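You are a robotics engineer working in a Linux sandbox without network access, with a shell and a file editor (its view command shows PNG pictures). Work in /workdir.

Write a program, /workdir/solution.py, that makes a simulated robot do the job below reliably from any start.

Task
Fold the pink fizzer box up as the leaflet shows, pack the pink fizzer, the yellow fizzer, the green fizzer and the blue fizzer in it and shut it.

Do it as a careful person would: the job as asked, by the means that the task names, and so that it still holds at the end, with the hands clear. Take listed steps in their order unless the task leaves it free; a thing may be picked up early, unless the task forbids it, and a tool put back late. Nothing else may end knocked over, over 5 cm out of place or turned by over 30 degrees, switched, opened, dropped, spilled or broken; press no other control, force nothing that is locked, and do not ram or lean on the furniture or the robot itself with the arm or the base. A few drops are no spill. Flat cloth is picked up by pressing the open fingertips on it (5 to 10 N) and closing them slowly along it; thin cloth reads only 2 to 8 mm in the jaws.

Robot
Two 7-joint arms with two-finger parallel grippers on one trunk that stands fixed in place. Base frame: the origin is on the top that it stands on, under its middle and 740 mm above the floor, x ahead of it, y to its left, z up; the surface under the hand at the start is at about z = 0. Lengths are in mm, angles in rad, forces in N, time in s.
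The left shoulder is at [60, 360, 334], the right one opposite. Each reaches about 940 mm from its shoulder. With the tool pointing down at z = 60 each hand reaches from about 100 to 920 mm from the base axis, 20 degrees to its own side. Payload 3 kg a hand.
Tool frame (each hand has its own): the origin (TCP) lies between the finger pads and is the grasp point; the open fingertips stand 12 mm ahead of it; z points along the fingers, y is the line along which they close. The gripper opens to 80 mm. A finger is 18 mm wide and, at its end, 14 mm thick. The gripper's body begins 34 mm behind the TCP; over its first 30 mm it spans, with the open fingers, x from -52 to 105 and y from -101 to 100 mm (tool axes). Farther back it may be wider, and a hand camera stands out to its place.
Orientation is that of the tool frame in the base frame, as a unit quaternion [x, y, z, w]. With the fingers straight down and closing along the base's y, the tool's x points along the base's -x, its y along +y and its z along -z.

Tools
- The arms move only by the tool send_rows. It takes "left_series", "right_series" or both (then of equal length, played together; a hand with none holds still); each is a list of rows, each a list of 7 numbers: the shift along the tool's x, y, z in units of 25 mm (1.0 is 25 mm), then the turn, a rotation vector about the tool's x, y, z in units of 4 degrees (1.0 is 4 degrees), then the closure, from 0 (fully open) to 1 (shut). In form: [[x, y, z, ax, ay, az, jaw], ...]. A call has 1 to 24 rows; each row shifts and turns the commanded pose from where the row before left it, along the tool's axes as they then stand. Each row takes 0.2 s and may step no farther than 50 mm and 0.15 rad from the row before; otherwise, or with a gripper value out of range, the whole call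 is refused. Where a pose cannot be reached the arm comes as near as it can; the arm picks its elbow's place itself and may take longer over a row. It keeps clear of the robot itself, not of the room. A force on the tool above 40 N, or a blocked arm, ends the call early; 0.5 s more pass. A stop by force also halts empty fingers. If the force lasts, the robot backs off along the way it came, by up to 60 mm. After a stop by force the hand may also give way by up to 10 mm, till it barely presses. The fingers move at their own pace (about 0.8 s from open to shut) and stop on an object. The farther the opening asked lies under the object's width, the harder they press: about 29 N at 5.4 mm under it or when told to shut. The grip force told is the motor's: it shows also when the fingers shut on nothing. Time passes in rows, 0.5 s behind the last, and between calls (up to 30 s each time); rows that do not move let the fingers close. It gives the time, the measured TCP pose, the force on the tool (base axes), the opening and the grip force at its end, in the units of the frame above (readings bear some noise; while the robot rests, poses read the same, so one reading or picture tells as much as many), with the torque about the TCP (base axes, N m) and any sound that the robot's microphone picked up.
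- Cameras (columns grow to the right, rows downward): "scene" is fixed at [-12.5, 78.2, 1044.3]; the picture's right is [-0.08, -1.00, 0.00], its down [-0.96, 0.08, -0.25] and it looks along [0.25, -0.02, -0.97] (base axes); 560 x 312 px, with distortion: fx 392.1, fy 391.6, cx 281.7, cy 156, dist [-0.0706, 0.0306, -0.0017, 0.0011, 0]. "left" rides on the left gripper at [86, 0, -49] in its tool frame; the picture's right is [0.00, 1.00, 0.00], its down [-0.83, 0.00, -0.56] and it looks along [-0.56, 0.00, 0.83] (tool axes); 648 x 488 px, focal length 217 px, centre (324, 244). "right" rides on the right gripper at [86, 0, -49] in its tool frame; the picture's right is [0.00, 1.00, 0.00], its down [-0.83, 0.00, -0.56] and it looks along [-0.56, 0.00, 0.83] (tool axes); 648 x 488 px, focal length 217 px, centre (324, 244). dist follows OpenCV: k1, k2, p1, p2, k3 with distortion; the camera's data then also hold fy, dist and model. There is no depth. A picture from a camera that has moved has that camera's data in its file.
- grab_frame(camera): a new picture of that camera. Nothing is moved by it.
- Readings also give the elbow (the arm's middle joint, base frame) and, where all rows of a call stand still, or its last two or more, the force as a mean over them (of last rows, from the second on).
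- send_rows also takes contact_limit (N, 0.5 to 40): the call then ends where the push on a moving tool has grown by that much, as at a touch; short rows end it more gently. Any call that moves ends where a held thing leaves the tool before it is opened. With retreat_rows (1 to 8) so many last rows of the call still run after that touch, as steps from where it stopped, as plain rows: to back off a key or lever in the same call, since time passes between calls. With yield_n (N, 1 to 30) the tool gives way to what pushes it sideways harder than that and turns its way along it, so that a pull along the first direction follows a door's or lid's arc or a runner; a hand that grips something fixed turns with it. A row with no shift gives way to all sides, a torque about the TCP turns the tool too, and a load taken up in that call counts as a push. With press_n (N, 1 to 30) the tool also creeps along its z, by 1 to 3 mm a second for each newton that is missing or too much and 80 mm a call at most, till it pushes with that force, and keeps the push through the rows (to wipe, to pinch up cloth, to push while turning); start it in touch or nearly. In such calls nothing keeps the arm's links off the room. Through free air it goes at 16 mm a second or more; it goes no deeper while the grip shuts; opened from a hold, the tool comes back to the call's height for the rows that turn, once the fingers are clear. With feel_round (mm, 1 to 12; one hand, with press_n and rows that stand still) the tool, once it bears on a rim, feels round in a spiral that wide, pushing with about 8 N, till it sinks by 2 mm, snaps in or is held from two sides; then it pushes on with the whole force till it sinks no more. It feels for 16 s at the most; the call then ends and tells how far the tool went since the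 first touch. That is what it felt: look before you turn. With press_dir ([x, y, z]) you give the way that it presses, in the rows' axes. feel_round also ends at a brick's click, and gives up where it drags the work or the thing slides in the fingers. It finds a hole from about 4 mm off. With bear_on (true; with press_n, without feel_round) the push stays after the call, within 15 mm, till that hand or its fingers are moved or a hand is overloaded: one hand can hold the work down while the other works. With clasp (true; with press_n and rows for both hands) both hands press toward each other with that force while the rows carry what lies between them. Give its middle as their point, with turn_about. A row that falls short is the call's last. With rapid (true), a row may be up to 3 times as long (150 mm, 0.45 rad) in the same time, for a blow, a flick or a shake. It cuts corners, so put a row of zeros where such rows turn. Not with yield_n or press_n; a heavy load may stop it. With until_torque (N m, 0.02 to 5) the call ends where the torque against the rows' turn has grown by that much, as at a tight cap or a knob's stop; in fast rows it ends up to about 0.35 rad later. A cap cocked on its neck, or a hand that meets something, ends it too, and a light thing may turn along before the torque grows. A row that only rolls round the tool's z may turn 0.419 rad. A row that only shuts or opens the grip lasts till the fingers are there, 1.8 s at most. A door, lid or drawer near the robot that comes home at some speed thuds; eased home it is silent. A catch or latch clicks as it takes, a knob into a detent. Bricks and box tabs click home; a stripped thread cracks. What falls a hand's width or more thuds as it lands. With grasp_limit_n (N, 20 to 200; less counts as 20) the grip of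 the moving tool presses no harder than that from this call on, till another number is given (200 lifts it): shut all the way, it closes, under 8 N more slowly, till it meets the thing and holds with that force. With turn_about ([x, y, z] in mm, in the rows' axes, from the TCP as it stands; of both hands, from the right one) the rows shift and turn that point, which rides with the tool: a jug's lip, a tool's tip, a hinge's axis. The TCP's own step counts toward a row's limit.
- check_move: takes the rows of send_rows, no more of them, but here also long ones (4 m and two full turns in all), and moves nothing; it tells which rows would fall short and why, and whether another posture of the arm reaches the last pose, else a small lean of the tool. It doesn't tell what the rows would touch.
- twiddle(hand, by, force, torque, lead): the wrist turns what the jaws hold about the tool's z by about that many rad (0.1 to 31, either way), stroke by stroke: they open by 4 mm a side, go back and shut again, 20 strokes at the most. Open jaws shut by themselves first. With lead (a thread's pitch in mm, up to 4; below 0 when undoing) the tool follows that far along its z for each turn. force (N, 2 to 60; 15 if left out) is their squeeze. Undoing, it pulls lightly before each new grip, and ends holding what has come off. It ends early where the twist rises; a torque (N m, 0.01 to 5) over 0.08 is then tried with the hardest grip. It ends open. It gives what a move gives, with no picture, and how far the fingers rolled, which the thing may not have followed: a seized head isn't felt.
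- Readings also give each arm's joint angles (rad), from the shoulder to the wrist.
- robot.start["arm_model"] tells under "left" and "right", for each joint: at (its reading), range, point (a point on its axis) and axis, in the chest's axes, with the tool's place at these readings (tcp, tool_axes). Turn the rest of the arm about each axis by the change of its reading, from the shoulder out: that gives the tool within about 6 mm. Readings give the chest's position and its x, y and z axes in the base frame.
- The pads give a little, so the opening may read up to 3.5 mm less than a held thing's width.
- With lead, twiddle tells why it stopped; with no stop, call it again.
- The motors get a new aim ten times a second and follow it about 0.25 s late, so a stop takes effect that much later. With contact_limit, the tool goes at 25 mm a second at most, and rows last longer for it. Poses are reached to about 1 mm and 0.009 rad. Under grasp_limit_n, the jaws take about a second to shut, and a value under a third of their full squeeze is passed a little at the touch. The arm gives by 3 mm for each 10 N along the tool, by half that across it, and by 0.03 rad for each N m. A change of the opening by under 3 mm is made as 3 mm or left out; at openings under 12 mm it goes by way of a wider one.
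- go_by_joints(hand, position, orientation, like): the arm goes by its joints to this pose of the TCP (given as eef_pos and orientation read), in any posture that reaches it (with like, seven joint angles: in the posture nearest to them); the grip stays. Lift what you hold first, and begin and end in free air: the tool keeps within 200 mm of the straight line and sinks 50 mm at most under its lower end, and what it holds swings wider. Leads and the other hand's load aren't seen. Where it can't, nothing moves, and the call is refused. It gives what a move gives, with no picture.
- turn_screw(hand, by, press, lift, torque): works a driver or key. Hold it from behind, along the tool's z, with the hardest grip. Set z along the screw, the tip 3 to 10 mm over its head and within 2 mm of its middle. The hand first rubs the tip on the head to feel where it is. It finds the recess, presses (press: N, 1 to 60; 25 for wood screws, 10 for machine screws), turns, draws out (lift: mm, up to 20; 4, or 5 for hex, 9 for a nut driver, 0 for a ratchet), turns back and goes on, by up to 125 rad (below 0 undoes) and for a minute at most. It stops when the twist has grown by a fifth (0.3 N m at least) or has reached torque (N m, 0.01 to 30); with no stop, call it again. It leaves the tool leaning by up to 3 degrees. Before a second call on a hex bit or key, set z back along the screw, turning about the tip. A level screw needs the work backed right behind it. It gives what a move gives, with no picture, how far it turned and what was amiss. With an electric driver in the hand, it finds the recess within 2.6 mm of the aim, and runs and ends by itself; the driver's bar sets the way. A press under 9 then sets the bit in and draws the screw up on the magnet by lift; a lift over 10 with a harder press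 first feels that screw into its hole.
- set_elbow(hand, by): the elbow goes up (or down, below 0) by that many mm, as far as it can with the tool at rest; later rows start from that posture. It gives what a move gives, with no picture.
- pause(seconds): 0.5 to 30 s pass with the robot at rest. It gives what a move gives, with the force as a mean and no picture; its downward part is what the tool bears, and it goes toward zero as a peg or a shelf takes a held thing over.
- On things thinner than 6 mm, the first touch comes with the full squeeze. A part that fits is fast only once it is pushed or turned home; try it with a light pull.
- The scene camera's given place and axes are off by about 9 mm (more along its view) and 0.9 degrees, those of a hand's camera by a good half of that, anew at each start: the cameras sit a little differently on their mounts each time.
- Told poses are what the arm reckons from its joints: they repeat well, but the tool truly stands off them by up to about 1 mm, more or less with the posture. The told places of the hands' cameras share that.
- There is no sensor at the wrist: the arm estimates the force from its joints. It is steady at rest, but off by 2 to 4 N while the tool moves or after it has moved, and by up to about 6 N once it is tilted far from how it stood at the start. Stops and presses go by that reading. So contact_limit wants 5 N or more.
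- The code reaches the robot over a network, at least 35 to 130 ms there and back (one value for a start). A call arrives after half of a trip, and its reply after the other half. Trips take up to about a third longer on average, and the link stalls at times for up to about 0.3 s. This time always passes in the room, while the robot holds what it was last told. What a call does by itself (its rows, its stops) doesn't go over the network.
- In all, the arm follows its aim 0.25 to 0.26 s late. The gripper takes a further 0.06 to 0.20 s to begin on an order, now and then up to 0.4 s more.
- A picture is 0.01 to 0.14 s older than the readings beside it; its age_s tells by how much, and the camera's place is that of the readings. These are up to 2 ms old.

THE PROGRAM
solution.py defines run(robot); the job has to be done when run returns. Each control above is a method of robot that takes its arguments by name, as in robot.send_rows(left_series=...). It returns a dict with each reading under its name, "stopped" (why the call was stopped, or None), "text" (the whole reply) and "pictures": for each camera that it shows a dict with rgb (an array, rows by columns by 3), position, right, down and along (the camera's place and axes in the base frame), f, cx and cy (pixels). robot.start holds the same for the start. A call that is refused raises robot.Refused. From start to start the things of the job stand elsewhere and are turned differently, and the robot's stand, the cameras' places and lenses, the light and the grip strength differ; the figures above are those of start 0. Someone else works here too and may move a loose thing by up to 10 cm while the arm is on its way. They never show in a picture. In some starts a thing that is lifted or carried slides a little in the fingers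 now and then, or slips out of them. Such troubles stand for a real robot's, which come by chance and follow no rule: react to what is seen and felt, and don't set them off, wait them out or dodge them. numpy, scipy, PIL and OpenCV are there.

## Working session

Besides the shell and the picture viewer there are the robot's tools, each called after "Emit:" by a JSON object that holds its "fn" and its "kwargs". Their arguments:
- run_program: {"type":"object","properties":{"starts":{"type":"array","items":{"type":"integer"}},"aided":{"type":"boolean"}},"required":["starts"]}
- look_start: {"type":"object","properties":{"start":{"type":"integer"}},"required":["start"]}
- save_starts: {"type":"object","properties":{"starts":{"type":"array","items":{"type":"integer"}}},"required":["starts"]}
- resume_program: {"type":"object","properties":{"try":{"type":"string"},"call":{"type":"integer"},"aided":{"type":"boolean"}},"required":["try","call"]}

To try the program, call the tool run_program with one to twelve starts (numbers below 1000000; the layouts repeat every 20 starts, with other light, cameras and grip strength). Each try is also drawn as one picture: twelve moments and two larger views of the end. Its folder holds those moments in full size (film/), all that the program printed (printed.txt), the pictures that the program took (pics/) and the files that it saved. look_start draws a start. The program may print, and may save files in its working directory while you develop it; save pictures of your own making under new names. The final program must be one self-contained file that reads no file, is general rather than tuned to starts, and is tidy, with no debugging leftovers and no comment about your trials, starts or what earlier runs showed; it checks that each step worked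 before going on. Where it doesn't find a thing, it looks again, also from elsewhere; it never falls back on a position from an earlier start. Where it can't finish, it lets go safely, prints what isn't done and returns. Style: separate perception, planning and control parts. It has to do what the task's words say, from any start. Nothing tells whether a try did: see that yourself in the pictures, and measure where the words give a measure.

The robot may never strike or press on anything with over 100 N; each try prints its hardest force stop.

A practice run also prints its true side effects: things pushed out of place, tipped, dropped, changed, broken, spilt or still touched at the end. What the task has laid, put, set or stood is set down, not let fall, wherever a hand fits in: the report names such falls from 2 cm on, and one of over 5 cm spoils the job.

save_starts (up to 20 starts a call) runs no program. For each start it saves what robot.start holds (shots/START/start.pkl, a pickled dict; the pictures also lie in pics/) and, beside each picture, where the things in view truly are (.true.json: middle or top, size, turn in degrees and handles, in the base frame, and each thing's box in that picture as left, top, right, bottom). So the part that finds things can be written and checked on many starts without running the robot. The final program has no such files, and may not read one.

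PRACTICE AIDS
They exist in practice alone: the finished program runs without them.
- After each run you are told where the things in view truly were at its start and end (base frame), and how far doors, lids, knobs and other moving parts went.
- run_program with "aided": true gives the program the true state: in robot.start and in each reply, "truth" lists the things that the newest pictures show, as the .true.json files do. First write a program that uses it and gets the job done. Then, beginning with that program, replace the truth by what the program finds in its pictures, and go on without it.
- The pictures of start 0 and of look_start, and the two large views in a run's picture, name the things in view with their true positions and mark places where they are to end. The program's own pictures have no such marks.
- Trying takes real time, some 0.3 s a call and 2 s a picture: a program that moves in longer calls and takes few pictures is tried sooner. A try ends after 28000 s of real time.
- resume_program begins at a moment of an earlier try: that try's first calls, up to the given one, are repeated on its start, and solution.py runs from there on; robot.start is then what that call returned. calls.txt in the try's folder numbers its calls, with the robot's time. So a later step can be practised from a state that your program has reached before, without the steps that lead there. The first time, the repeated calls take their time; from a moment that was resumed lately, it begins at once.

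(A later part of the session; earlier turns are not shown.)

```bash
cd /workdir; cat src/30_planning.py
```

```text
# ======================================================================================
# Planning: which hand does what and in which posture, and where the box should lie
# ======================================================================================

TRAVEL_HEIGHT = 250.0
WATCH = {"left": tool_at((350, 130, TRAVEL_HEIGHT), 90, -15),
         "right": tool_at((400, -220, TRAVEL_HEIGHT), -90, -15)}
SURVEY = [{hand: tool_at((x, y * side - 20, 340), camera * side, -18) for hand, side in OWN_SIDE.items()}
          for x, y, camera in ((400, 230, 180), (380, 190, 90), (410, 200, 10))]
ASIDE = {hand: tool_at((330, 330 * side, 400), 90 * side) for hand, side in OWN_SIDE.items()}
AWAY = {hand: tool_at((340, 640 * side, 400), 90 * side) for hand, side in OWN_SIDE.items()}

# Until the table has been seen, its far part counts as taken up to the leaflet's height.
UNSEEN = [(x, y, z) for y in range(-700, 800, 25) for x in range(500, 701, 25)
          for z in np.arange(LEAFLET[2], 600 if x == 700 else 270, 25)]


class Trouble(Exception):
    """A step could not be planned or did not go as planned."""


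def manners(spins=(0, 180), leans=(0,)):
    """Ways of holding the hand, turned and leant about its fingertips, that do the same work."""
    return [Pose((0, 0, TIP - 6.5 * abs(sind(lean))), turn(UP, spin) @ turn((0, 1, 0), lean))
            @ Pose((0, 0, -TIP)) for spin in spins for lean in leans]


def held(pose, manner):
    return (pose @ manner).opened(pose.width)


def entry_over(hand, pose, alone):
    """Where a hand travels to before it comes down to a pose."""
    if pose.p[2] >= TRAVEL_HEIGHT:
        return pose
    return pose.raised_to(TRAVEL_HEIGHT).moved(alone * np.clip(280 - pose.p[0], 0, 90), 25 * OWN_SIDE[hand])


@dataclass
class Role:
    """One hand's part in a step: its key poses, in a frame that is fixed to the box."""

    frame: Pose
    keys: list
    manners: list = field(default_factory=manners)
    hand_gap: float = 10.0      # how near this hand may come to the other hand


@dataclass
class Course:
    """One way for one arm to play a role."""

    hand: str
    manner: Pose
    entry: Pose
    posture: np.ndarray     # at the entry
    spheres: np.ndarray     # by pose: the entry, halfway down, then the role's keys
    merit: float


def goals_of(cast):
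    return {course.hand: (course.entry, course.posture) for course in cast}


def arm_gaps(first, second, hand_gap=np.inf):
    """The least gap between two arms for each pair of their sphere sets.

    The two hands themselves don't count as long as they stay `hand_gap` apart.
    """
    a, b = first.reshape(-1, 3), second.reshape(-1, 3)
    squares = (a * a).sum(1)[:, None] + (b * b).sum(1) - 2 * a @ b.T
    count, links = len(Arm.RADII), len(Arm.LINKS)
    gaps = np.sqrt(np.abs(squares)).reshape(-1, count, len(b) // count, count)
    gaps -= (Arm.RADII[:, None] + Arm.RADII)[:, None]
    hands = gaps[:, links:, :, links:]
    hands[hands > hand_gap] = np.inf
    return gaps.min(1).min(-1).reshape(first.shape[:-2] + second.shape[:-2])


class Planner:
    def __init__(self, start):
        self.arms = {hand: Arm(hand, start) for hand in HANDS}
        self.watching = {hand: self.easy_posture(hand, WATCH[hand]) for hand in HANDS}
        self.aside = {hand: self.easy_posture(hand, ASIDE[hand]) for hand in HANDS}
        self.failed = []        # courses that the robot could not follow
        self.set_obstacles(UNSEEN)

    def set_obstacles(self, points):
        """Takes the surface points of all that must not be touched; adds the trunk."""
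        self.obstacles = cKDTree(np.vstack([points, TRUNK]))
        self.idle = {hand: [replace(course, merit=course.merit - 60 * i)
                            for i, pose in enumerate((WATCH, ASIDE, AWAY))
                            for course in self.courses(hand, [pose[hand]], [Pose()])] for hand in HANDS}

    def clearance(self, spheres):
        distance = self.obstacles.query(spheres, distance_upper_bound=120)[0]
        return (distance - Arm.RADII).min(-1)

    def courses(self, hand, keys, choices, spare=0, alone=True):
        """The best ways for an arm to go through these poses, in any of these manners."""
        arm, entry = self.arms[hand], entry_over(hand, keys[0], alone)
        starts = []
        for manner in choices:
            if any(course.hand == hand and np.linalg.norm(course.entry.p - entry.p) < 20
                   and np.linalg.norm(spin_between(course.entry, held(entry, manner))) < 0.1
                   for course in self.failed):
                continue
            q = arm.postures(held(entry, manner), 90)
            q = q[(abs(q[:, 0] - 0.8) < 1.7) & (abs(q[:, 2]) < 1.3) & (abs(q[:, 4]) < 1.75)
                  & (arm.margin(q) > 0.22 + 0.02 * spare)]
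            starts += [(manner, posture) for posture in q[::1 + len(q) // 8]]
        if not starts:
            return []
        poses = [entry, Pose((entry.p + keys[0].p) / 2, entry.R)] + keys
        offsets = np.array([manner.p for manner, _ in starts])
        track = [np.array([posture for _, posture in starts])]
        for a, b in zip(poses, poses[1:]):
            track.append(arm.follow(track[-1], b.apply(offsets) - a.apply(offsets), spin_between(a, b)))
        track = np.array(track)
        spheres = arm.spheres(track).astype(np.float32)
        margin, room = arm.margin(track).min(0), self.clearance(spheres).min(0)
        heights = (spheres[..., 2] - Arm.RADII).min(0)
        good = ((margin > 0.12 + 0.07 * spare) & (room > 8 + 6 * spare)
                & (abs(np.diff(track, axis=0)).max((0, 2)) < 1.6) & (track[..., 3].min(0) > 0.85)
                & ((arm.slack(track) > 0.04) | (abs(track[..., 2]) < 0.9)).all(0)
                & (heights[:, :len(Arm.LINKS)].min(1) > 55) & (heights[:, :-2].min(1) > 5))
        merit = (100 * np.minimum(margin, 0.4) + 0.6 * np.minimum(room, 40)
                 + 100 * np.minimum(arm.slack(track).min(0), 0) - 8 * abs(track[..., [2, 4]]).max(0).sum(1))
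        return [Course(hand, manner, held(entry, manner), posture, spheres[:, i], merit[i])
                for i, (manner, posture) in enumerate(starts) if good[i]]

    def cast(self, frame, roles, spare=0):
        """Gives each role a hand and a posture. Returns the two hands' courses, or None.

        The higher `spare`, the more room has to be left to spare.
        """
        casts, hand_gap = [], min(role.hand_gap for role in roles)
        keys = [[frame @ role.frame @ key for key in role.keys] for role in roles]
        for hand in HANDS:
            if len(roles) > 1 and (keys[0][0].p[1] - keys[1][0].p[1]) * OWN_SIDE[hand] < -140:
                continue
            firsts = self.courses(hand, keys[0], roles[0].manners, spare, len(roles) == 1)
            seconds = firsts and (self.idle[OTHER[hand]] if len(roles) == 1 else
                                  self.courses(OTHER[hand], keys[1], roles[1].manners, spare, False))
            if not seconds:
                continue
            a, b = (np.array([course.spheres for course in courses]) for courses in (firsts, seconds))
            gaps = np.min([arm_gaps(a[:, i], b[:, i], hand_gap) for i in (0, 1, 2, -1)], 0)
            merit = np.add.outer(*([course.merit for course in courses] for courses in (firsts, seconds)))
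            hope = np.where(gaps < 12 + 8 * spare, -np.inf, merit + np.minimum(gaps, 70))
            for index in np.argsort(-hope, None)[:min(12, np.isfinite(hope).sum())]:
                i, j = np.unravel_index(index, hope.shape)
                gap = min(gaps[i, j], arm_gaps(a[i, 2:], b[j, 2:], hand_gap).min())
                if gap >= 12 + 8 * spare:
                    casts.append((merit[i, j] + min(gap, 70), (firsts[i], seconds[j])))
        for _, cast in sorted(casts, key=lambda entry: -entry[0])[:4]:
            if self.route(self.watching, goals_of(cast))[1] > 3:
                return cast
        return None

    def suits(self, box, step, spare):
        """Whether a step can be done where the box lies. If it can be had, the place should also
        leave the box room to give way, and be near the station before the first fold."""
        if spare > 0.7 and (self.obstacles.query(box.edge_points(10))[0].min() < 15
                            or max(box.folds.values()) < 10 and apart(box.place, step.station) > 150):
            return False
        return self.cast(box.frame, step.roles(box), spare) is not None

    def way_up(self, now, rises):
        """The shifts by which the hands best rise by so much, away from all that is near."""
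        sideways = np.array([0 * UP] + [length * heading(azimuth) for length in (35, 80)
                                        for azimuth in range(0, 360, 45)])
        shifts = {hand: sideways * (rises[hand] > 0) + rises[hand] * UP for hand in HANDS}
        postures = {hand: np.tile(now[hand], (len(sideways), 1)) for hand in HANDS}
        merit = -0.1 * np.add.outer(*[np.linalg.norm(sideways, axis=1)] * 2)
        for _ in range(4):
            spheres, room = [], []
            for hand, arm in self.arms.items():
                postures[hand] = arm.follow(postures[hand], shifts[hand] / 4)
                spheres.append(arm.spheres(postures[hand]))
                room.append(np.min([self.clearance(spheres[-1]), 200 * arm.margin(postures[hand]),
                                    20 + 200 * arm.slack(postures[hand])], 0))
            least = np.minimum(arm_gaps(*spheres), np.minimum.outer(*room))
            merit -= 0.1 * np.maximum(0, 35 - least) ** 2
        best = np.unravel_index(merit.argmax(), merit.shape)
        return {hand: shifts[hand][i] for hand, i in zip(HANDS, best)}

    def easy_posture(self, hand, pose):
        """The posture for a pose in free air with the elbow upright."""
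        q = self.arms[hand].postures(pose, 300)
        q = q[(abs(q[:, 0] - 0.8) < 1.9) & (self.arms[hand].margin(q) > 0.22)]
        if not len(q):
            raise Trouble("a pose is out of reach")
        return q[np.argmin(abs(q[:, 2]) + 0.3 * abs(q[:, 4]))]

    def route(self, now, goals, barred=()):
        """Orders the joint moves to `goals` (hand: pose and posture), stepping aside if need be.

        The first move is to none of the `barred` poses. Returns the moves and the least gap.
        """
        direct = [(hand, *goal) for hand, goal in goals.items()]
        aside = [(hand, ASIDE[hand], self.aside[hand]) for hand in goals]
        best = (), -np.inf
        for count in range(len(aside) + 1):
            for first, then in itertools.product(itertools.permutations(aside, count),
                                                 itertools.permutations(direct)):
                state, least = dict(now), -np.inf if (first + then)[0][1] in barred else np.inf
                for hand, _, posture in first + then:
                    swept = self.arms[hand].spheres(np.linspace(state[hand], posture, 16)[1:])
                    still = self.arms[OTHER[hand]].spheres(state[OTHER[hand]])
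                    least = min(least, arm_gaps(swept, still).min(), self.clearance(swept).min())
                    state[hand] = posture
                if least > best[1]:
                    best = first + then, least
            if best[1] > 8:
                break
        return best


def plan_grasps(planner, centre, around):
    """The best few grasps of a fizzer: within an arm's reach, and clear of the points around it."""
    around, rated = cKDTree(around), []
    fingers = [(0, sign * y, z) for sign in (1, -1) for y, z in ((36, TIP - 3), (42, -5), (48, -25))]
    for camera, lean in itertools.product(range(0, 360, 15), (0, 16, -16, -30)):
        grasp = tool_at(centre - (3.5 - 0.06 * abs(lean)) * UP, camera, lean, width=58)
        body = around.query(grasp.apply([bead for _, bead, _ in Arm.HAND[:-2]]))[0]
        room = min(around.query(grasp.apply(fingers))[0].min() - 10,
                   (body - Arm.RADII[len(Arm.LINKS):-2]).min() + 6)
        if room > -2:
            merits = [course.merit for hand in HANDS
                      for course in planner.courses(hand, [grasp.raised_to(60)], [Pose()])]
            if merits:
                rated.append((max(merits) + 6 * min(room, 7) - 0.8 * abs(lean), grasp.moved(z=2.5 * (room < 3))))
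    grasps = []
    for _, grasp in sorted(rated, key=lambda entry: -entry[0]):
        if all(grasp.R[:, 0] @ other.R[:, 0] < 0.7 for other in grasps):
            grasps.append(grasp)
    return grasps[:4]


class Floor:
    """The room that the blank has on the table, by its place (x, y, yaw)."""

    LOW, CELL, SHAPE = np.array([-200, -800, 0]), np.array([10, 10, 5]), (110, 170, 72)
    MARGIN = 22.0

    def __init__(self, obstacles, box):
        taken = np.zeros(self.SHAPE[:2], bool)
        cells = self.cells(obstacles[obstacles[:, 2] < 70])
        taken[cells[:2]] = True
        distance = ndimage.distance_transform_edt(~taken) * self.CELL[0]
        distance = np.pad(distance, 32)
        points = replace(box, x=0, y=0, yaw=0).edge_points(25)
        self.room = np.zeros(self.SHAPE, np.float32)
        for k in range(self.SHAPE[2]):
            shifts = np.unique(np.rint(points @ turn(UP, 5 * k)[:2].T / 10).astype(int) + 32, axis=0)
            self.room[..., k] = np.min([distance[i:i + self.SHAPE[0], j:j + self.SHAPE[1]]
                                        for i, j in shifts], 0)

    def cells(self, places):
        i, j, k = np.moveaxis(np.rint((places - self.LOW) / self.CELL).astype(int), -1, 0)
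        return i.clip(0, self.SHAPE[0] - 1), j.clip(0, self.SHAPE[1] - 1), k % self.SHAPE[2]

    def explore(self, place, station, ways, allowed, depth=6):
        """Searches breadth first where the blank gets by sliding along parts of the ways.

        It goes on from the places nearest to `station` and from a sample of the others.
        `ways` holds shifts in the blank's own frame, by way and stride; `allowed` tells which
        of them can be made first. Returns the places, how many slides each takes, and the
        way and stride of its first slide.
        """
        places, firsts, found = np.array([place], float), None, []
        seen = np.zeros(np.array(self.SHAPE) // 2, bool)
        for count in range(1, depth + 1):
            x, y, yaw = places.T[..., None, None]
            ends = np.stack([x + cosd(yaw) * ways[..., 0] - sind(yaw) * ways[..., 1],
                             y + sind(yaw) * ways[..., 0] + cosd(yaw) * ways[..., 1],
                             yaw + ways[..., 2]], -1)
            least = np.minimum(self.MARGIN, self.room[self.cells(places)])[:, None, None]
            clear = np.minimum.accumulate(self.room[self.cells(ends)] >= least, -1)
            clear &= (abs(ends[..., 0] - 360) < 160) & (abs(ends[..., 1]) < 330)
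            origin, way, stride = np.nonzero(clear & allowed if count == 1 else clear)
            order = np.argsort(stride, kind="stable")
            places = ends[origin, way, stride][order]
            firsts = (np.c_[way, stride] if count == 1 else firsts[origin])[order]
            cells = np.ravel_multi_index(np.array(self.cells(places)) // 2, seen.shape)
            cells, index = np.unique(cells, return_index=True)
            index = index[~seen.flat[cells]]
            seen.flat[cells] = True
            places, firsts = places[index], firsts[index]
            found.append((places, np.full(len(places), count), firsts))
            order, beam = np.argsort(apart(places, station)), 200000 // allowed.size
            order = np.r_[order[:beam], order[beam::1 + len(order) // beam]]
            places, firsts = places[order], firsts[order]
        return map(np.concatenate, zip(*found))


def plan_slide(planner, box, steps, slides, spare, patience):
    """The first slide toward a place where the arms have room for one of the steps.

    It tries so many places at the most, beginning at the steps' station.
    """
    floor = Floor(planner.obstacles.data, box)
    spots = {slide.spot: replace(slide, way=np.zeros((1, 3))) for slide in slides}
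    spots = [spot for spot, slide in spots.items() if planner.cast(box.frame, slide.roles(box))]
    slides = [slide for slide in slides if slide.spot in spots]
    if not slides:
        raise Trouble("no hand gets at the box")
    ways = np.array([slide.way for slide in slides])
    allowed = np.ones(ways.shape[:2], bool)
    cramped = [box.place]

    def roomy(place):
        if apart(cramped, place).min() < 12 + 0.25 * len(cramped) or len(cramped) > patience:
            return False
        if any(planner.suits(box.placed(place), step, spare) for step in steps):
            return True
        cramped.append(place)
        return False

    for _ in range(40):
        places, counts, firsts = floor.explore(box.place, steps[0].station, ways, allowed)
        cost = 70 * counts + 0.25 * apart(places, box.place) + apart(places, steps[0].station)
        clear = floor.room[floor.cells(places)] >= floor.MARGIN
        best = next((i for i in np.argsort(cost) if clear[i] and roomy(places[i])), None)
        if best is None:
            break
        way, stride = firsts[best]
        slide = replace(slides[way], way=ways[way, :stride + 1])
        log('   slide',way,stride,'to',places[best],'in',counts[best],'tested',len(cramped))  # DEV
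        if planner.cast(box.frame, slide.roles(box)):
            return slide
        allowed[way, stride // 2:] = False
    raise Trouble("no place was found where the arms have room")



def plan_move(planner, box, steps, slides):
    """One of the steps, or else a slide of the box that makes room for them."""
    for spare, patience in ((0.8, 40), (0, 300)):
        for step in steps:
            if planner.suits(box, step, spare):
                return step
        for kind in slides:
            with suppress(Trouble):
                return plan_slide(planner, box, steps, kind.choices(box), spare + 0.6, patience)
    raise Trouble("no place was found where the arms have room")
```

```bash
cd /workdir; cat src/40_control.py; cat src/60_job.py
```

```text
# ======================================================================================
# Control: the two hands, driven by poses
# ======================================================================================

STIFFNESS = 2.6     # N for each mm by which a hand is aimed into what it touches


class Halted(Trouble):
    """A move ended early."""


def row_between(start, goal):
    """The row that takes a hand from one aim to the next."""
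    return np.r_[(goal.p - start.p) @ start.R / 25, np.degrees(spin_between(start, goal)) @ start.R / 4,
                 np.clip(1 - goal.width / WIDE, 0, 1)].tolist()


class Drive:
    """Turns poses in the base frame into the robot's calls and keeps its readings."""

    def __init__(self, robot):
        self.robot, self.reading, self.heard = robot, robot.start, ""
        self.aims = {hand: self.pose(hand) for hand in HANDS}

    def pose(self, hand):
        return Pose(self.reading[f"{hand}_eef_pos"],
                    Rotation.from_quat(self.reading[f"{hand}_orientation"]).as_matrix(),
                    self.reading[f"{hand}_width"])

    def postures(self):
        return {hand: np.array(self.reading[f"{hand}_joint angles"]) for hand in HANDS}

    def picture(self, camera):
        return self.robot.grab_frame(camera=camera)["pictures"][camera]

    def move(self, paths, step=40.0, despite=("blocked",), **options):
        """Takes each hand through its poses, `step` mm a row, and goes on `despite` some stops."""
        aims, restarts = self._subdivide(paths, step), 0
        while aims:
            batch = [dict(self.aims)] + aims[:24]
            self.aims.update(batch[-1])
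            try:
                self._call(self.robot.send_rows, **options,
                           **{f"{hand}_series": [row_between(a[hand], b[hand]) for a, b in zip(batch, batch[1:])]
                              for hand in paths})
                aims = aims[24:]
            except Halted as halt:
                row, restarts = re.match(r"stopped in row (\d+)", str(halt)), restarts + 1
                if not row or restarts > 2 or not any(words in str(halt) for words in despite):
                    raise
                aims = self._subdivide({hand: [aim[hand] for aim in aims[int(row[1]) - 1:]]
                                        for hand in paths}, step)

    def _subdivide(self, paths, step):
        """The hands' aims row by row; they keep in step with each other."""
        aims = [self.aims]
        for goals in zip(*paths.values()):
            legs = [(hand, aims[-1][hand], goal, spin_between(aims[-1][hand], goal))
                    for hand, goal in zip(paths, goals)]
            count = int(np.ceil(max(max(np.linalg.norm(goal.p - start.p) / step, np.linalg.norm(spin) / 0.13, 1)
                                    for _, start, goal, spin in legs) - 1e-6))
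            for part in np.arange(1, count + 1) / count:
                aims.append({hand: Pose(start.p + part * (goal.p - start.p),
                                        Rotation.from_rotvec(part * spin).as_matrix() @ start.R,
                                        start.width if goal.width is None else goal.width)
                             for hand, start, goal, spin in legs})
        return aims[1:]

    def by_joints(self, hand, pose, posture):
        if abs(self.postures()[hand] - posture).max() > 0.02:
            self.aims[hand] = pose.opened(self.aims[hand].width)
            self._call(self.robot.go_by_joints, hand=hand, position=pose.p.tolist(),
                       orientation=Rotation.from_matrix(pose.R).as_quat().tolist(),
                       like=posture.tolist())

    def wait(self, seconds):
        self._call(self.robot.pause, seconds=seconds)

    def _call(self, control, **arguments):
        try:
            self.reading = control(**arguments)
            self.heard += self.reading["text"]
            reason = self.reading["stopped"]
            reason = next((line for line in self.reading["text"].splitlines() if "out of reach" in line), reason)
        except self.robot.Refused as refusal:
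            reason = f"refused: {refusal}"
        if reason:
            for hand in HANDS:
                self.aims[hand] = self.pose(hand).opened(self.aims[hand].width)
            raise Halted(reason)


@dataclass(eq=False)
class Hand:
    """A hand as a step sees it: in the frame of its role, whatever the manner in which it is held."""

    drive: Drive
    name: str
    frame: Pose
    manner: Pose

    def outward(self, pose):
        return held(self.frame @ pose, self.manner)

    def inward(self, pose):
        return held(self.frame.inverse() @ pose, self.manner.inverse())

    @property
    def aim(self):
        return self.inward(self.drive.aims[self.name])

    @property
    def pose(self):
        return self.inward(self.drive.pose(self.name))

    @property
    def force(self):
        return self.frame.R.T @ self.drive.reading[f"{self.name}_ft_force"]

    def go(self, *poses, **options):
        together({self: poses}, **options)

    def grip(self, width):
        self.go(self.aim.opened(width))

    def skim(self, poses, **options):
        """Goes through poses just above the table, and a little higher if a finger catches on it."""
        try:
            self.go(*poses, **options)
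        except Halted as halt:
            if "force" not in str(halt):
                raise
            reached = np.argmin([np.linalg.norm(pose.p - self.pose.p) for pose in poses])
            self.go(self.aim.moved(z=2), *[pose.moved(z=1) for pose in poses[reached:]], **options)

    def touch(self, pose):
        """Goes toward a pose until something bears the hand."""
        try:
            self.go(pose, step=2, contact_limit=6)
        except Halted as halt:
            if "left the tool" in str(halt):
                raise

    def press(self, pose, force):
        """Comes down to a pose in touch and bears on it."""
        self.go(pose.moved(z=14), step=25)
        idle = self.force[2]
        self.go(pose.moved(z=-0.6 * force / STIFFNESS), step=3)
        missing = force - (self.force[2] - idle)
        if missing > 0.85 * force:
            raise Trouble("the hand found nothing to bear on")
        self.go(self.aim.moved(z=-missing / STIFFNESS), step=2)


def together(paths, **options):
    drive = next(iter(paths)).drive
    drive.move({hand.name: [hand.outward(pose) for pose in poses]
                for hand, poses in paths.items()}, **options)


# ======================================================================================
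# The job
# ======================================================================================

RAISE_LID = [RaiseWall("back wall", word) for word in HANDS]
SHUT = [Shut(word) for word in HANDS]
# The stages in the leaflet's order. Within a stage, a group comes after the groups before it.
FOLDING = {
    "the sides are not folded up":
        [[FoldAgainstStop(f"{word} side", f"{OTHER[word]} side", (148, 81, 72), (320, -195, 178))
          for word in HANDS]],
    "the ears are not turned in": [FoldEar.choices()],
    "the front wall is not latched":
        [[RaiseWall("front wall", word) for word in HANDS], [RollFront(word) for word in HANDS]],
    "the lid's wings and flap are not folded":
        [[FoldAgainstStop(f"{word} lid wing", f"{OTHER[word]} lid wing", (161, 88, 87), (322, 0, 175))
          for word in HANDS] + [FoldAgainstStop("lid flap", "front wall", (96, 62, 40), (345, -60, 190))]],
}
MOST_TRIES, MOST_MOVES = 7, 40


class Job:
    def __init__(self, robot):
        self.drive, self.planner, self.eyes = Drive(robot), Planner(robot.start), Eyes()
        self.tries, self.set_down, self.false_alarm = Counter(), set(), False

    def travel(self, goals):
        """Takes the arms through free air to `goals`, by another route where one is refused."""
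        barred = []
        for _ in range(8):
            moves, gap = self.planner.route(self.drive.postures(), goals, barred)
            if gap < -8:
                self.climb(dict.fromkeys(HANDS, 30.0))
                barred = []
                continue
            try:
                for hand, pose, posture in moves:
                    self.drive.by_joints(hand, pose, posture)
                return
            except Halted:
                barred.append(pose)
        raise Trouble("there is no clear way for the arms")

    def climb(self, rises):
        shifts = self.planner.way_up(self.drive.postures(), rises)
        paths = {hand: [self.drive.aims[hand].moved(*shifts[hand]).opened(WIDE)] for hand in HANDS}
        try:
            self.drive.move(paths, step=30)
        except Halted:
            for hand in HANDS:
                with suppress(Halted):
                    self.drive.move({hand: paths[hand]}, step=30)

    def let_go(self):
        """Opens the fingers wherever they may be pinching the card."""
        aims = self.drive.aims
        with suppress(Halted):
            self.drive.move({hand: [aim.opened(max(aim.width, 30))] for hand, aim in aims.items()})

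    def rise(self):
        """Takes the hands straight up out of the box, then apart to the travel height."""
        aims = self.drive.aims
        if min(aim.p[2] for aim in aims.values()) < 70:
            with suppress(Halted):
                self.drive.move({hand: [aims[hand].raised_to(75)] for hand in HANDS}, step=25)
        for _ in range(3):
            rises = {hand: max(0, TRAVEL_HEIGHT - aims[hand].p[2]) for hand in HANDS}
            if max(rises.values()) > 15:
                self.climb(rises)

    def views_from(self, poses):
        self.travel({hand: (pose, self.planner.easy_posture(hand, pose)) for hand, pose in poses.items()})
        return [self.eyes.view(hand, self.drive.picture(hand)) for hand in HANDS]

    def survey(self):
        """Looks the table over from several sides, and from farther out if something is missing."""
        with suppress(Halted):
            self.drive.move({hand: [self.drive.aims[hand].raised_to(350)] for hand in HANDS})
        views = [view for poses in SURVEY for view in self.views_from(poses)]
        for poses in (WATCH, ASIDE, AWAY):
            views += self.views_from(poses)
            if self.eyes.survey(views):
                self.planner.set_obstacles(self.eyes.obstacles)
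                return
        raise Trouble("the flat box, the leaflet and the four fizzers were not all found")

    def look(self, expected, fizzers):
        """Finds the box again, and the fizzers if asked; from elsewhere too where that isn't sure."""
        self.rise()
        views = []
        for poses in [WATCH] + SURVEY:
            views += self.views_from(poses)
            box, sureness = self.eyes.find_box(views, expected)
            seen(box, sureness)  # DEV
            if sureness > (0.65 if poses is SURVEY[-1] else 0.88):
                self.eyes.move_box(box)
                if not fizzers or self.eyes.find_fizzers(views):
                    self.planner.set_obstacles(self.eyes.obstacles)
                    return
        raise Trouble("the box or a fizzer was not found again")

    def attempt(self, step):
        """Brings the hands to a step, plays it unless the box has been moved, and looks at what came of it."""
        box, roles = self.eyes.box, step.roles(self.eyes.box)
        cast, expected, alarm = self.planner.cast(box.frame, roles), box, False
        log('==', step.title, step.way[-1] if hasattr(step, 'way') else '', *[c.hand[0] + mn(c.manner) for c in cast])  # DEV
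        try:
            self.travel(goals_of(cast))
            hands = [Hand(self.drive, course.hand, box.frame @ role.frame, course.manner)
                     for course, role in zip(cast, roles)]
            together({hand: [role.keys[0].raised_to(90)] for hand, role in zip(hands, roles)}, step=25)
            jq(self)  # DEV
            if isinstance(step, Pack):
                self.set_down.discard(step.colour)
            elif not self.false_alarm:
                alarm = not self.eyes.box_has_stayed([self.eyes.view(hand.name, self.drive.picture(hand.name))
                                                      for hand in hands])
            if not alarm:
                expected = step.outcome(box)
                step.play(box, *hands)
            if isinstance(step, Pack):
                self.set_down.add(step.colour)
        except Trouble as trouble:
            print(f"While {step.title}: {trouble}")
            log('   TROUBLE', str(trouble)[:60])  # DEV
            if re.search("out of reach|blocked|no clear way", str(trouble)):
                self.planner.failed += [course for course in cast[:len(roles)]
                                        if f"{OTHER[course.hand]} hand" not in str(trouble)]
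            self.let_go()
        self.look(expected, isinstance(step, Pack) or step in RAISE_LID)
        self.false_alarm = alarm and apart(box.place, self.eyes.box.place) < 4

    def work_off(self, due_steps):
        """Does steps, sliding the box to where there is room for them, until none is due."""
        for _ in range(MOST_MOVES):
            steps = due_steps()
            if not steps:
                return
            step = plan_move(self.planner, self.eyes.box, steps, (Drag, Shove))
            self.tries[step.title] += step in steps
            if self.tries[step.title] > MOST_TRIES:
                break
            self.attempt(step)
        raise Trouble(f"{step.title} did not work")

    def first_due(self, groups):
        due = [[step for step in group if step.due(self.eyes.box, self.tries[step.title])] for group in groups]
        return next(filter(None, due), [])

    def due_packing(self):
        """A fizzer in the box comes first if it is in the way or was not set down there."""
        inside = [colour for colour in COLOURS if self.eyes.box.holds(self.eyes.fizzers[colour])]
        for colour in inside:
            if colour not in self.set_down or colour in Pack.misplaced(self.eyes):
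                steps = Pack.choices(self.eyes, self.planner, colour)
                if steps and self.tries[steps[0].title] < MOST_TRIES - 2:
                    return steps
        for colour in COLOURS:
            if colour not in inside:
                steps = Pack.choices(self.eyes, self.planner, colour)
                if not steps:
                    raise Trouble(f"no hand gets at the {colour} fizzer")
                return steps
        return []


def run(robot):
    job = Job(robot)
    stages = {lack: partial(job.first_due, groups) for lack, groups in FOLDING.items()}
    stages["the fizzers are not all packed"] = lambda: job.first_due([RAISE_LID]) or job.due_packing()
    stages["the lid is not shut"] = partial(job.first_due, [RAISE_LID, SHUT])
    try:
        resume(job, stages)  # DEV
        job.survey()
        for lack in list(stages):
            job.work_off(stages[lack])
            del stages[lack]
        print("The box is folded, packed and shut.")
    except Trouble as trouble:
        job.let_go()
        job.rise()
        print(f"Stopped, because {trouble}. Not done: {'; '.join(stages)}.")
        log('GIVE UP', trouble)  # DEV
```

```bash
cd /workdir; sed -n 1,330p src/50_steps.py
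```

```text
# ======================================================================================
# The steps. Each tells whether it is due and what should come of it, gives the hands'
# roles and plays them. Poses are in the frame of a crease: x along the flat panel, z up.
# ======================================================================================

SETTING_TIME = 9.0      # s; a fold that is held this long springs back less


def pad_at(x, z, roll=3.0, width=WIDE):
    """The outer finger's pad at a point, facing the crease."""
    return tool_at((x, 0, z), 90, 0, roll, width, (0, width / 2, TIP))


def back_at(x, z, roll=0.0, width=WIDE):
    """The inner finger's back at a point, facing the crease."""
    return tool_at((x, 0, z), 90, 0, roll, width, (0, -width / 2 - FINGER, TIP))


def flanks_at(x, z, lean=14.0, width=60.0):
    """The flanks of both fingertips at a point, facing the crease."""
    return tool_at((x, 0, z), 0, lean, 0, width, (-9, 0, TIP - 2.5))


def finger_at(x, y, z, lean):
    """The flank of one fingertip at a point, facing the crease; the hand is off to that side."""
    return tool_at((x, y, z), 0, lean, 0, WIDE, (-9, np.sign(y) * (WIDE + FINGER) / 2, TIP - 2.5))


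def set_down(hand, pose):
    """Comes to a pose at the table from outside the blank, without scraping."""
    over = pose.moved(z=3)
    hand.go(over.moved(x=10, z=1), over, over, pose, step=3)


def pinch_at(y, pitch=0.0, width=0.0):
    """Both pads on an upright wall."""
    return tool_at((0, y, 16), 90, pitch, 0, width)


def take_wall(hand, pinch):
    """Comes down astride a leaning wall and pinches it upright."""
    astride = pinch.moved(x=6).opened(54)
    hand.go(astride.raised_to(75), astride, step=20)
    hand.go(pinch.opened(16), pinch.opened(16))
    hand.grip(0)
    if not 0.5 < hand.pose.width < 6:
        raise Trouble("the wall is not in the fingers")


def leave_wall(hand):
    hand.grip(24)
    hand.go(hand.aim.moved(x=6).opened(54), hand.aim.moved(x=6, z=4).opened(54), step=4)


@dataclass(eq=False)
class Shove:
    """Slides the flat blank along a way, with one pad against a spot of its edge."""

    spot: Pose
    way: np.ndarray
    title = "shoving the blank to where the arms have room"
    SPOTS = ([(125, y, 0) for y in (-55, -15, 20, 54)] + [(123, 88, 0), (123, -92, 0)]
             + [(112, 178, 0), (112, 220, 0), (0, 290, 90), (45, 290, 90), (0, -167, -90),
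                (45, -170, -90), (99, -128, -90)])

    @classmethod
    def choices(cls, box):
        """For each spot that lies flat, the way that the blank takes when it is pushed inward there."""
        centre, gyration, stride = np.array([0.0, 54.0, 0.0]), 145.0, 12.0
        shoves, edges = [], cKDTree(box.placed((0, 0, 0)).edge_points(2))
        for x, y, azimuth in cls.SPOTS + [(-x, y, 180 - a) for x, y, a in cls.SPOTS if x]:
            spot = on_table(x, y, azimuth)
            inward = -heading(azimuth)
            lever = np.cross(spot.p - centre, inward)[2]
            advance = stride / (1 + (lever / gyration) ** 2)
            spin = np.degrees(advance * lever / gyration**2)
            middle, way = centre, []
            for yaw in spin * np.arange(1, 23):
                middle = middle + turn(UP, yaw - spin / 2) @ inward * advance
                way.append([*(middle - turn(UP, yaw) @ centre)[:2], yaw])
            if edges.query(spot.p)[0] < 4.5:
                shoves.append(cls(spot, np.array(way)))
        return shoves

    def outcome(self, box):
        return box.slid(self.way[-1])

    @property
    def stroke(self):
        return [on_table(*place) @ self.spot @ pad_at(0, 1.0) for place in self.way]

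    def roles(self, box):
        stroke = self.stroke
        return [Role(Pose(), [self.spot @ pad_at(8, 14), stroke[len(stroke) // 2], stroke[-1]])]

    def play(self, box, hand):
        hand.go(self.spot @ pad_at(8, 14), step=25)
        hand.go(self.spot @ pad_at(6, 1.0), step=3)
        hand.skim(self.stroke, step=7)
        st('  shoved', hand)  # DEV
        hand.go(self.stroke[-1] @ Pose((0, 5, -2)))


@dataclass(eq=False)
class Drag:
    """Slides the box along a way by one of its raised sides."""

    spot: str
    pinch: Pose
    way: np.ndarray
    title = "dragging the box to where the arms have room"

    @classmethod
    def choices(cls, box):
        """Once the lid is raised, the hand keeps clear of it and above the fizzers."""
        y, z = (-20, 9) if box.folds["back wall"] > 20 else (25, 0)
        pinches = {f"{word} side": pinch_at(-y * side).moved(z=z) for word, side in OWN_SIDE.items()}
        shifts = np.array([shift for shift in itertools.product(range(-2, 3), repeat=3)
                           if np.gcd.reduce(shift) == 1])
        shifts = shifts / np.linalg.norm(shifts, axis=1)[:, None] * (18, 18, 6)
        return [cls(side, pinch, np.outer(np.arange(1, 17), shift))
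                for side, pinch in pinches.items() if box.folds[side] > 50 for shift in shifts]

    def outcome(self, box):
        return box.slid(self.way[-1])

    @property
    def stroke(self):
        frame = BLANK[self.spot].frame
        return [frame.inverse() @ on_table(*place) @ frame @ self.pinch for place in self.way]

    def roles(self, box):
        stroke = self.stroke
        return [Role(BLANK[self.spot].frame, [self.pinch, stroke[len(stroke) // 2], stroke[-1]])]

    def play(self, box, hand):
        take_wall(hand, self.pinch)
        hand.go(*[pose.moved(z=2) for pose in self.stroke], self.stroke[-1])
        st('  dragged', hand)  # DEV
        hand.frame = hand.frame @ self.stroke[-1] @ self.pinch.inverse()
        leave_wall(hand)


class FoldAgainstStop:
    """Folds an outer panel far over, while the other hand stops the blank's opposite edge.

    Nothing fits under a flat panel. So a pad is first pushed hard against its edge and
    draws it up by friction, while the other finger keeps the rest down. That leaves the
    edge high enough for the pad to get behind it and to take it round the crease.
    """

    PUSH, BEAR, SPREAD = 28.0, 4.0, 56.0
    FLAT, STARTED, PRISE, HALFWAY = 7.0, 14.0, 32.0, 52.0

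    def __init__(self, name, opposite, angles, station):
        """`angles` tells how far to fold, where the panel should then stay, and how much will do."""
        self.name, self.opposite, self.length, self.station = name, opposite, BLANK[name].length, station
        self.overfold, self.staying, self.enough = angles
        self.title = f"folding the {name} up"

    def outcome(self, box):
        return box.folded({self.name: self.staying if box.folds[self.opposite] >= self.STARTED else 21.0})

    def due(self, box, tries):
        folds = box.folds
        if any(folds[name] > 25 for name in CREASES if BLANK[name].parent == self.name):
            return False
        if folds[self.opposite] < self.STARTED:
            return folds[self.name] < self.STARTED
        return folds[self.name] < self.enough - 3 * max(0, tries - 2)

    def prising(self, angle, reach=0.0, level=0.0):
        """The pad against the cut edge of the panel when that is bent by `angle`."""
        roll = -np.degrees((self.length * sind(min(angle, 25)) - CARD) / (self.SPREAD + FINGER))
        return pad_at(self.length * cosd(angle) + reach, level + self.length * sind(angle), roll, self.SPREAD)

    def folding(self, angle):
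        """The pad behind the panel's edge; it is aimed deeper by what the arms give."""
        roll = np.interp(angle, (70, 135), (5, 20))
        give = np.interp(angle, (25, 50, 125, 150), (18, 10, 7, 0))
        slope = min(90 - roll, 90) if angle < 90 - roll else angle
        x = self.length * cosd(angle) + CARD / 2 * sind(angle) - 9 * cosd(slope)
        z = self.length * sind(angle) + CARD / 2 * (1 - cosd(angle)) - 9 * sind(slope)
        return pad_at(x - give, max(z, 4), roll, 40)

    def stopping(self, box):
        """The other hand above its place, as a stop while prising, and while folding."""
        panel, opposite, fold = BLANK[self.name], BLANK[self.opposite], box.folds[self.opposite]
        if fold > 35:
            return [flanks_at(opposite.length * cosd(min(fold, 70)) + 14, 16),
                    flanks_at(4, 6.5, 4), flanks_at(4, 9)]
        span = np.linalg.norm(panel.frame.p - opposite.frame.p) + self.length + opposite.length
        edge = opposite.length * (cosd(fold) + 0.38 * sind(fold))
        place = back_at(edge + 2, -1.3 if fold < self.STARTED else 2, -1,
                        np.clip(2 * (275 - span), 16, WIDE))
        return [place.moved(x=14, z=14), place, place]

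    def roles(self, box):
        above, firm, leaning = self.stopping(box)
        worker = Role(BLANK[self.name].frame, [self.folding(max(box.folds[self.name], 12)).moved(x=30, z=12),
                                               self.folding(90), self.folding(self.overfold)],
                      manners(leans=(0, -18, 18)))
        stop = Role(BLANK[self.opposite].frame, [above, leaning],
                    manners([0] if box.folds[self.opposite] > 35 else [0, 180]), hand_gap=-40)
        if box.folds[self.name] < self.FLAT:
            worker.keys[:1] = self.prising(0, 12, 14), self.prising(self.PRISE)
            worker.manners = manners()
            stop.keys.insert(1, firm)
        return [worker, stop]

    def play(self, box, worker, stop):
        above, firm, leaning = self.stopping(box)
        together({worker: self.roles(box)[0].keys[:1], stop: [above]}, step=20)
        if box.folds[self.name] < self.FLAT:
            self.prise(worker, stop, firm)
        set_down(stop, leaning)
        start = max(box.folds[self.name], 12)
        end = self.overfold if box.folds[self.opposite] >= self.STARTED else self.HALFWAY
        arc = [self.folding(angle) for angle in np.arange(end, start - 3, -7)]
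        worker.go(self.folding(start).moved(x=30, z=12), self.folding(start).moved(x=26), step=4)
        worker.go(*arc[::-1], step=6)
        if end == self.overfold:
            worker.drive.wait(SETTING_TIME)
        st('  fold', worker, stop, pt=(0, 20, 12))  # DEV
        worker.go(*arc[:len(arc) // 2], arc[len(arc) // 2].moved(x=15), step=12)
        stop.go(leaning.moved(z=5), leaning.moved(z=5), above)

    def prise(self, hand, stop, place):
        pad, risen = (0, self.SPREAD / 2, TIP), 0.0
        for drift in (0, 2, 4):
            set_down(stop, place)
            hand.go(self.prising(0, 9 + drift, 4), self.prising(0, 8 + drift, -1.5), step=3)
            table = level = top = hand.pose.apply(pad)[2]
            reach = -14.0
            for _ in range(6):
                hand.go(self.prising(0, reach, level - self.BEAR / STIFFNESS), step=1.5)
                if hand.force[0] > self.PUSH - 3:
                    break
                reach -= min(8.0, 2 * (self.PUSH - hand.force[0]) / STIFFNESS)
                level -= 0.7 * (self.BEAR - hand.force[2]) / STIFFNESS
            st('  push %.0f %.1f' % (reach, level), hand, pt=pad)  # DEV
            for angles in (np.linspace(0, 24, 14), np.linspace(26, self.PRISE, 4)):
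                hand.go(*[self.prising(angle, reach, level) for angle in angles])
                st('  up', hand, pt=pad)  # DEV
                top = hand.pose.apply(pad)[2] if hand.force[0] > 8 else top
            stop.go(place.moved(z=3), step=2)
            hand.go(self.prising(self.PRISE, 8, 12), step=4)
            st('  prised')  # DEV
            risen += top - table
            if risen > 0.42 * self.length:
                return
        raise Trouble(f"the {self.name} slipped off the pad")


class FoldEar:
    """Sweeps an ear in with shut fingers, while the other hand holds the far end down.

    The hand turns with the ear. The fingers' sloping backs would tilt the side inward and
    dig the ear's corner into the blank; their flanks don't.
    """

    station = (320, -160, 188)

    def __init__(self, name, spot):
        self.name, self.title = name, f"turning the {name} in"
        self.hold = Role(Pose(), [tool_at((*spot, CARD), width=WIDE)], manners((0, 90, 180, 270), (-18, 18)))
        self.overfold, self.staying, self.enough = (136, 85, 74) if "front" in name else (143, 90, 86)

    @classmethod
    def choices(cls):
        return [cls(name, (x * np.sign(BLANK[name].crease[0]), y)) for name in CREASES if "ear" in name
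                for x, y in ((-45, 227), (0, 199) if "front" in name else (-25, -112))]

    def outcome(self, box):
        return box.folded({self.name: self.staying})

    def due(self, box, tries):
        return box.folds[self.name] < self.enough - 3 * tries

    def sweep(self, box):
        ear, poses = BLANK[self.name], []
        mirror = np.array([*np.sign(ear.crease), 1])
        for angle in np.linspace(-16, self.overfold, 22):
            side = box.folds[ear.parent] + np.interp(angle, (0, 20, 60), (0, 4, -2))
            radius, height = (np.interp(angle, (40, 110), ends) for ends in ((42, 35), (13, 21)))
            root = np.array([81.5 + 38 * cosd(side), 70.7, height])
            point = root + radius * heading(90 + angle) + 15 * heading(angle)
            x, y, _ = heading(np.clip(angle, 5, 65)) * mirror
            poses.append(tool_at(point * mirror, np.degrees(np.arctan2(y, x)), width=0))
        return poses

    def roles(self, box):
        return [Role(Pose(), self.sweep(box)[::7]), self.hold]

    def play(self, box, worker, holder):
        holder.press(*self.hold.keys, 16)
        sweep = self.sweep(box)
        worker.go(sweep[0].raised_to(75), *sweep, step=25)
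        worker.drive.wait(SETTING_TIME)
        st('  ear', worker, holder)  # DEV
        worker.go(*sweep[:10:-2])


class RaiseWall:
    """One hand lifts the box by a side, so that the other gets under the far end of a wall's strip."""

    LIFT = 31.0

    def __init__(self, name, word):
        self.name, self.side, self.title = name, f"{word} side", f"raising the {name}"
        self.front, sign = name == "front wall", 1 if word == "right" else -1
        if self.front:
            self.strip, self.end, self.aside, self.run_up = 92.0, 70.0, 52 * sign, 20.0
            self.pinch, self.station = pinch_at(45 * sign, 8 * sign), (325, -205, 180)
        else:
            self.strip, self.end, self.aside, self.run_up = 181.0, 95.0, -45 * sign, 46.0
            self.pinch, self.station = pinch_at(-10 * sign, -15 * sign), (335, -130, 185)

    def outcome(self, box):
        return box.folded({self.name: 31} if self.front else {self.name: 41, "lid": 8})

    def due(self, box, tries):
        return box.folds[self.name] + box.curl / 2 < 14 if self.front else box.folds[self.name] < 24

    def under(self, angle):
        x, z = self.strip * cosd(angle) - 8, max(12, self.strip * sind(angle) - 9)
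        if self.front:
            return flanks_at(x, z, 20, 10).moved(y=self.aside)
        upright = np.interp(angle, (25, 85), (0, 1))
        return finger_at(x + 9 * upright, self.aside, z + 2 - 21 * upright, 27)
```

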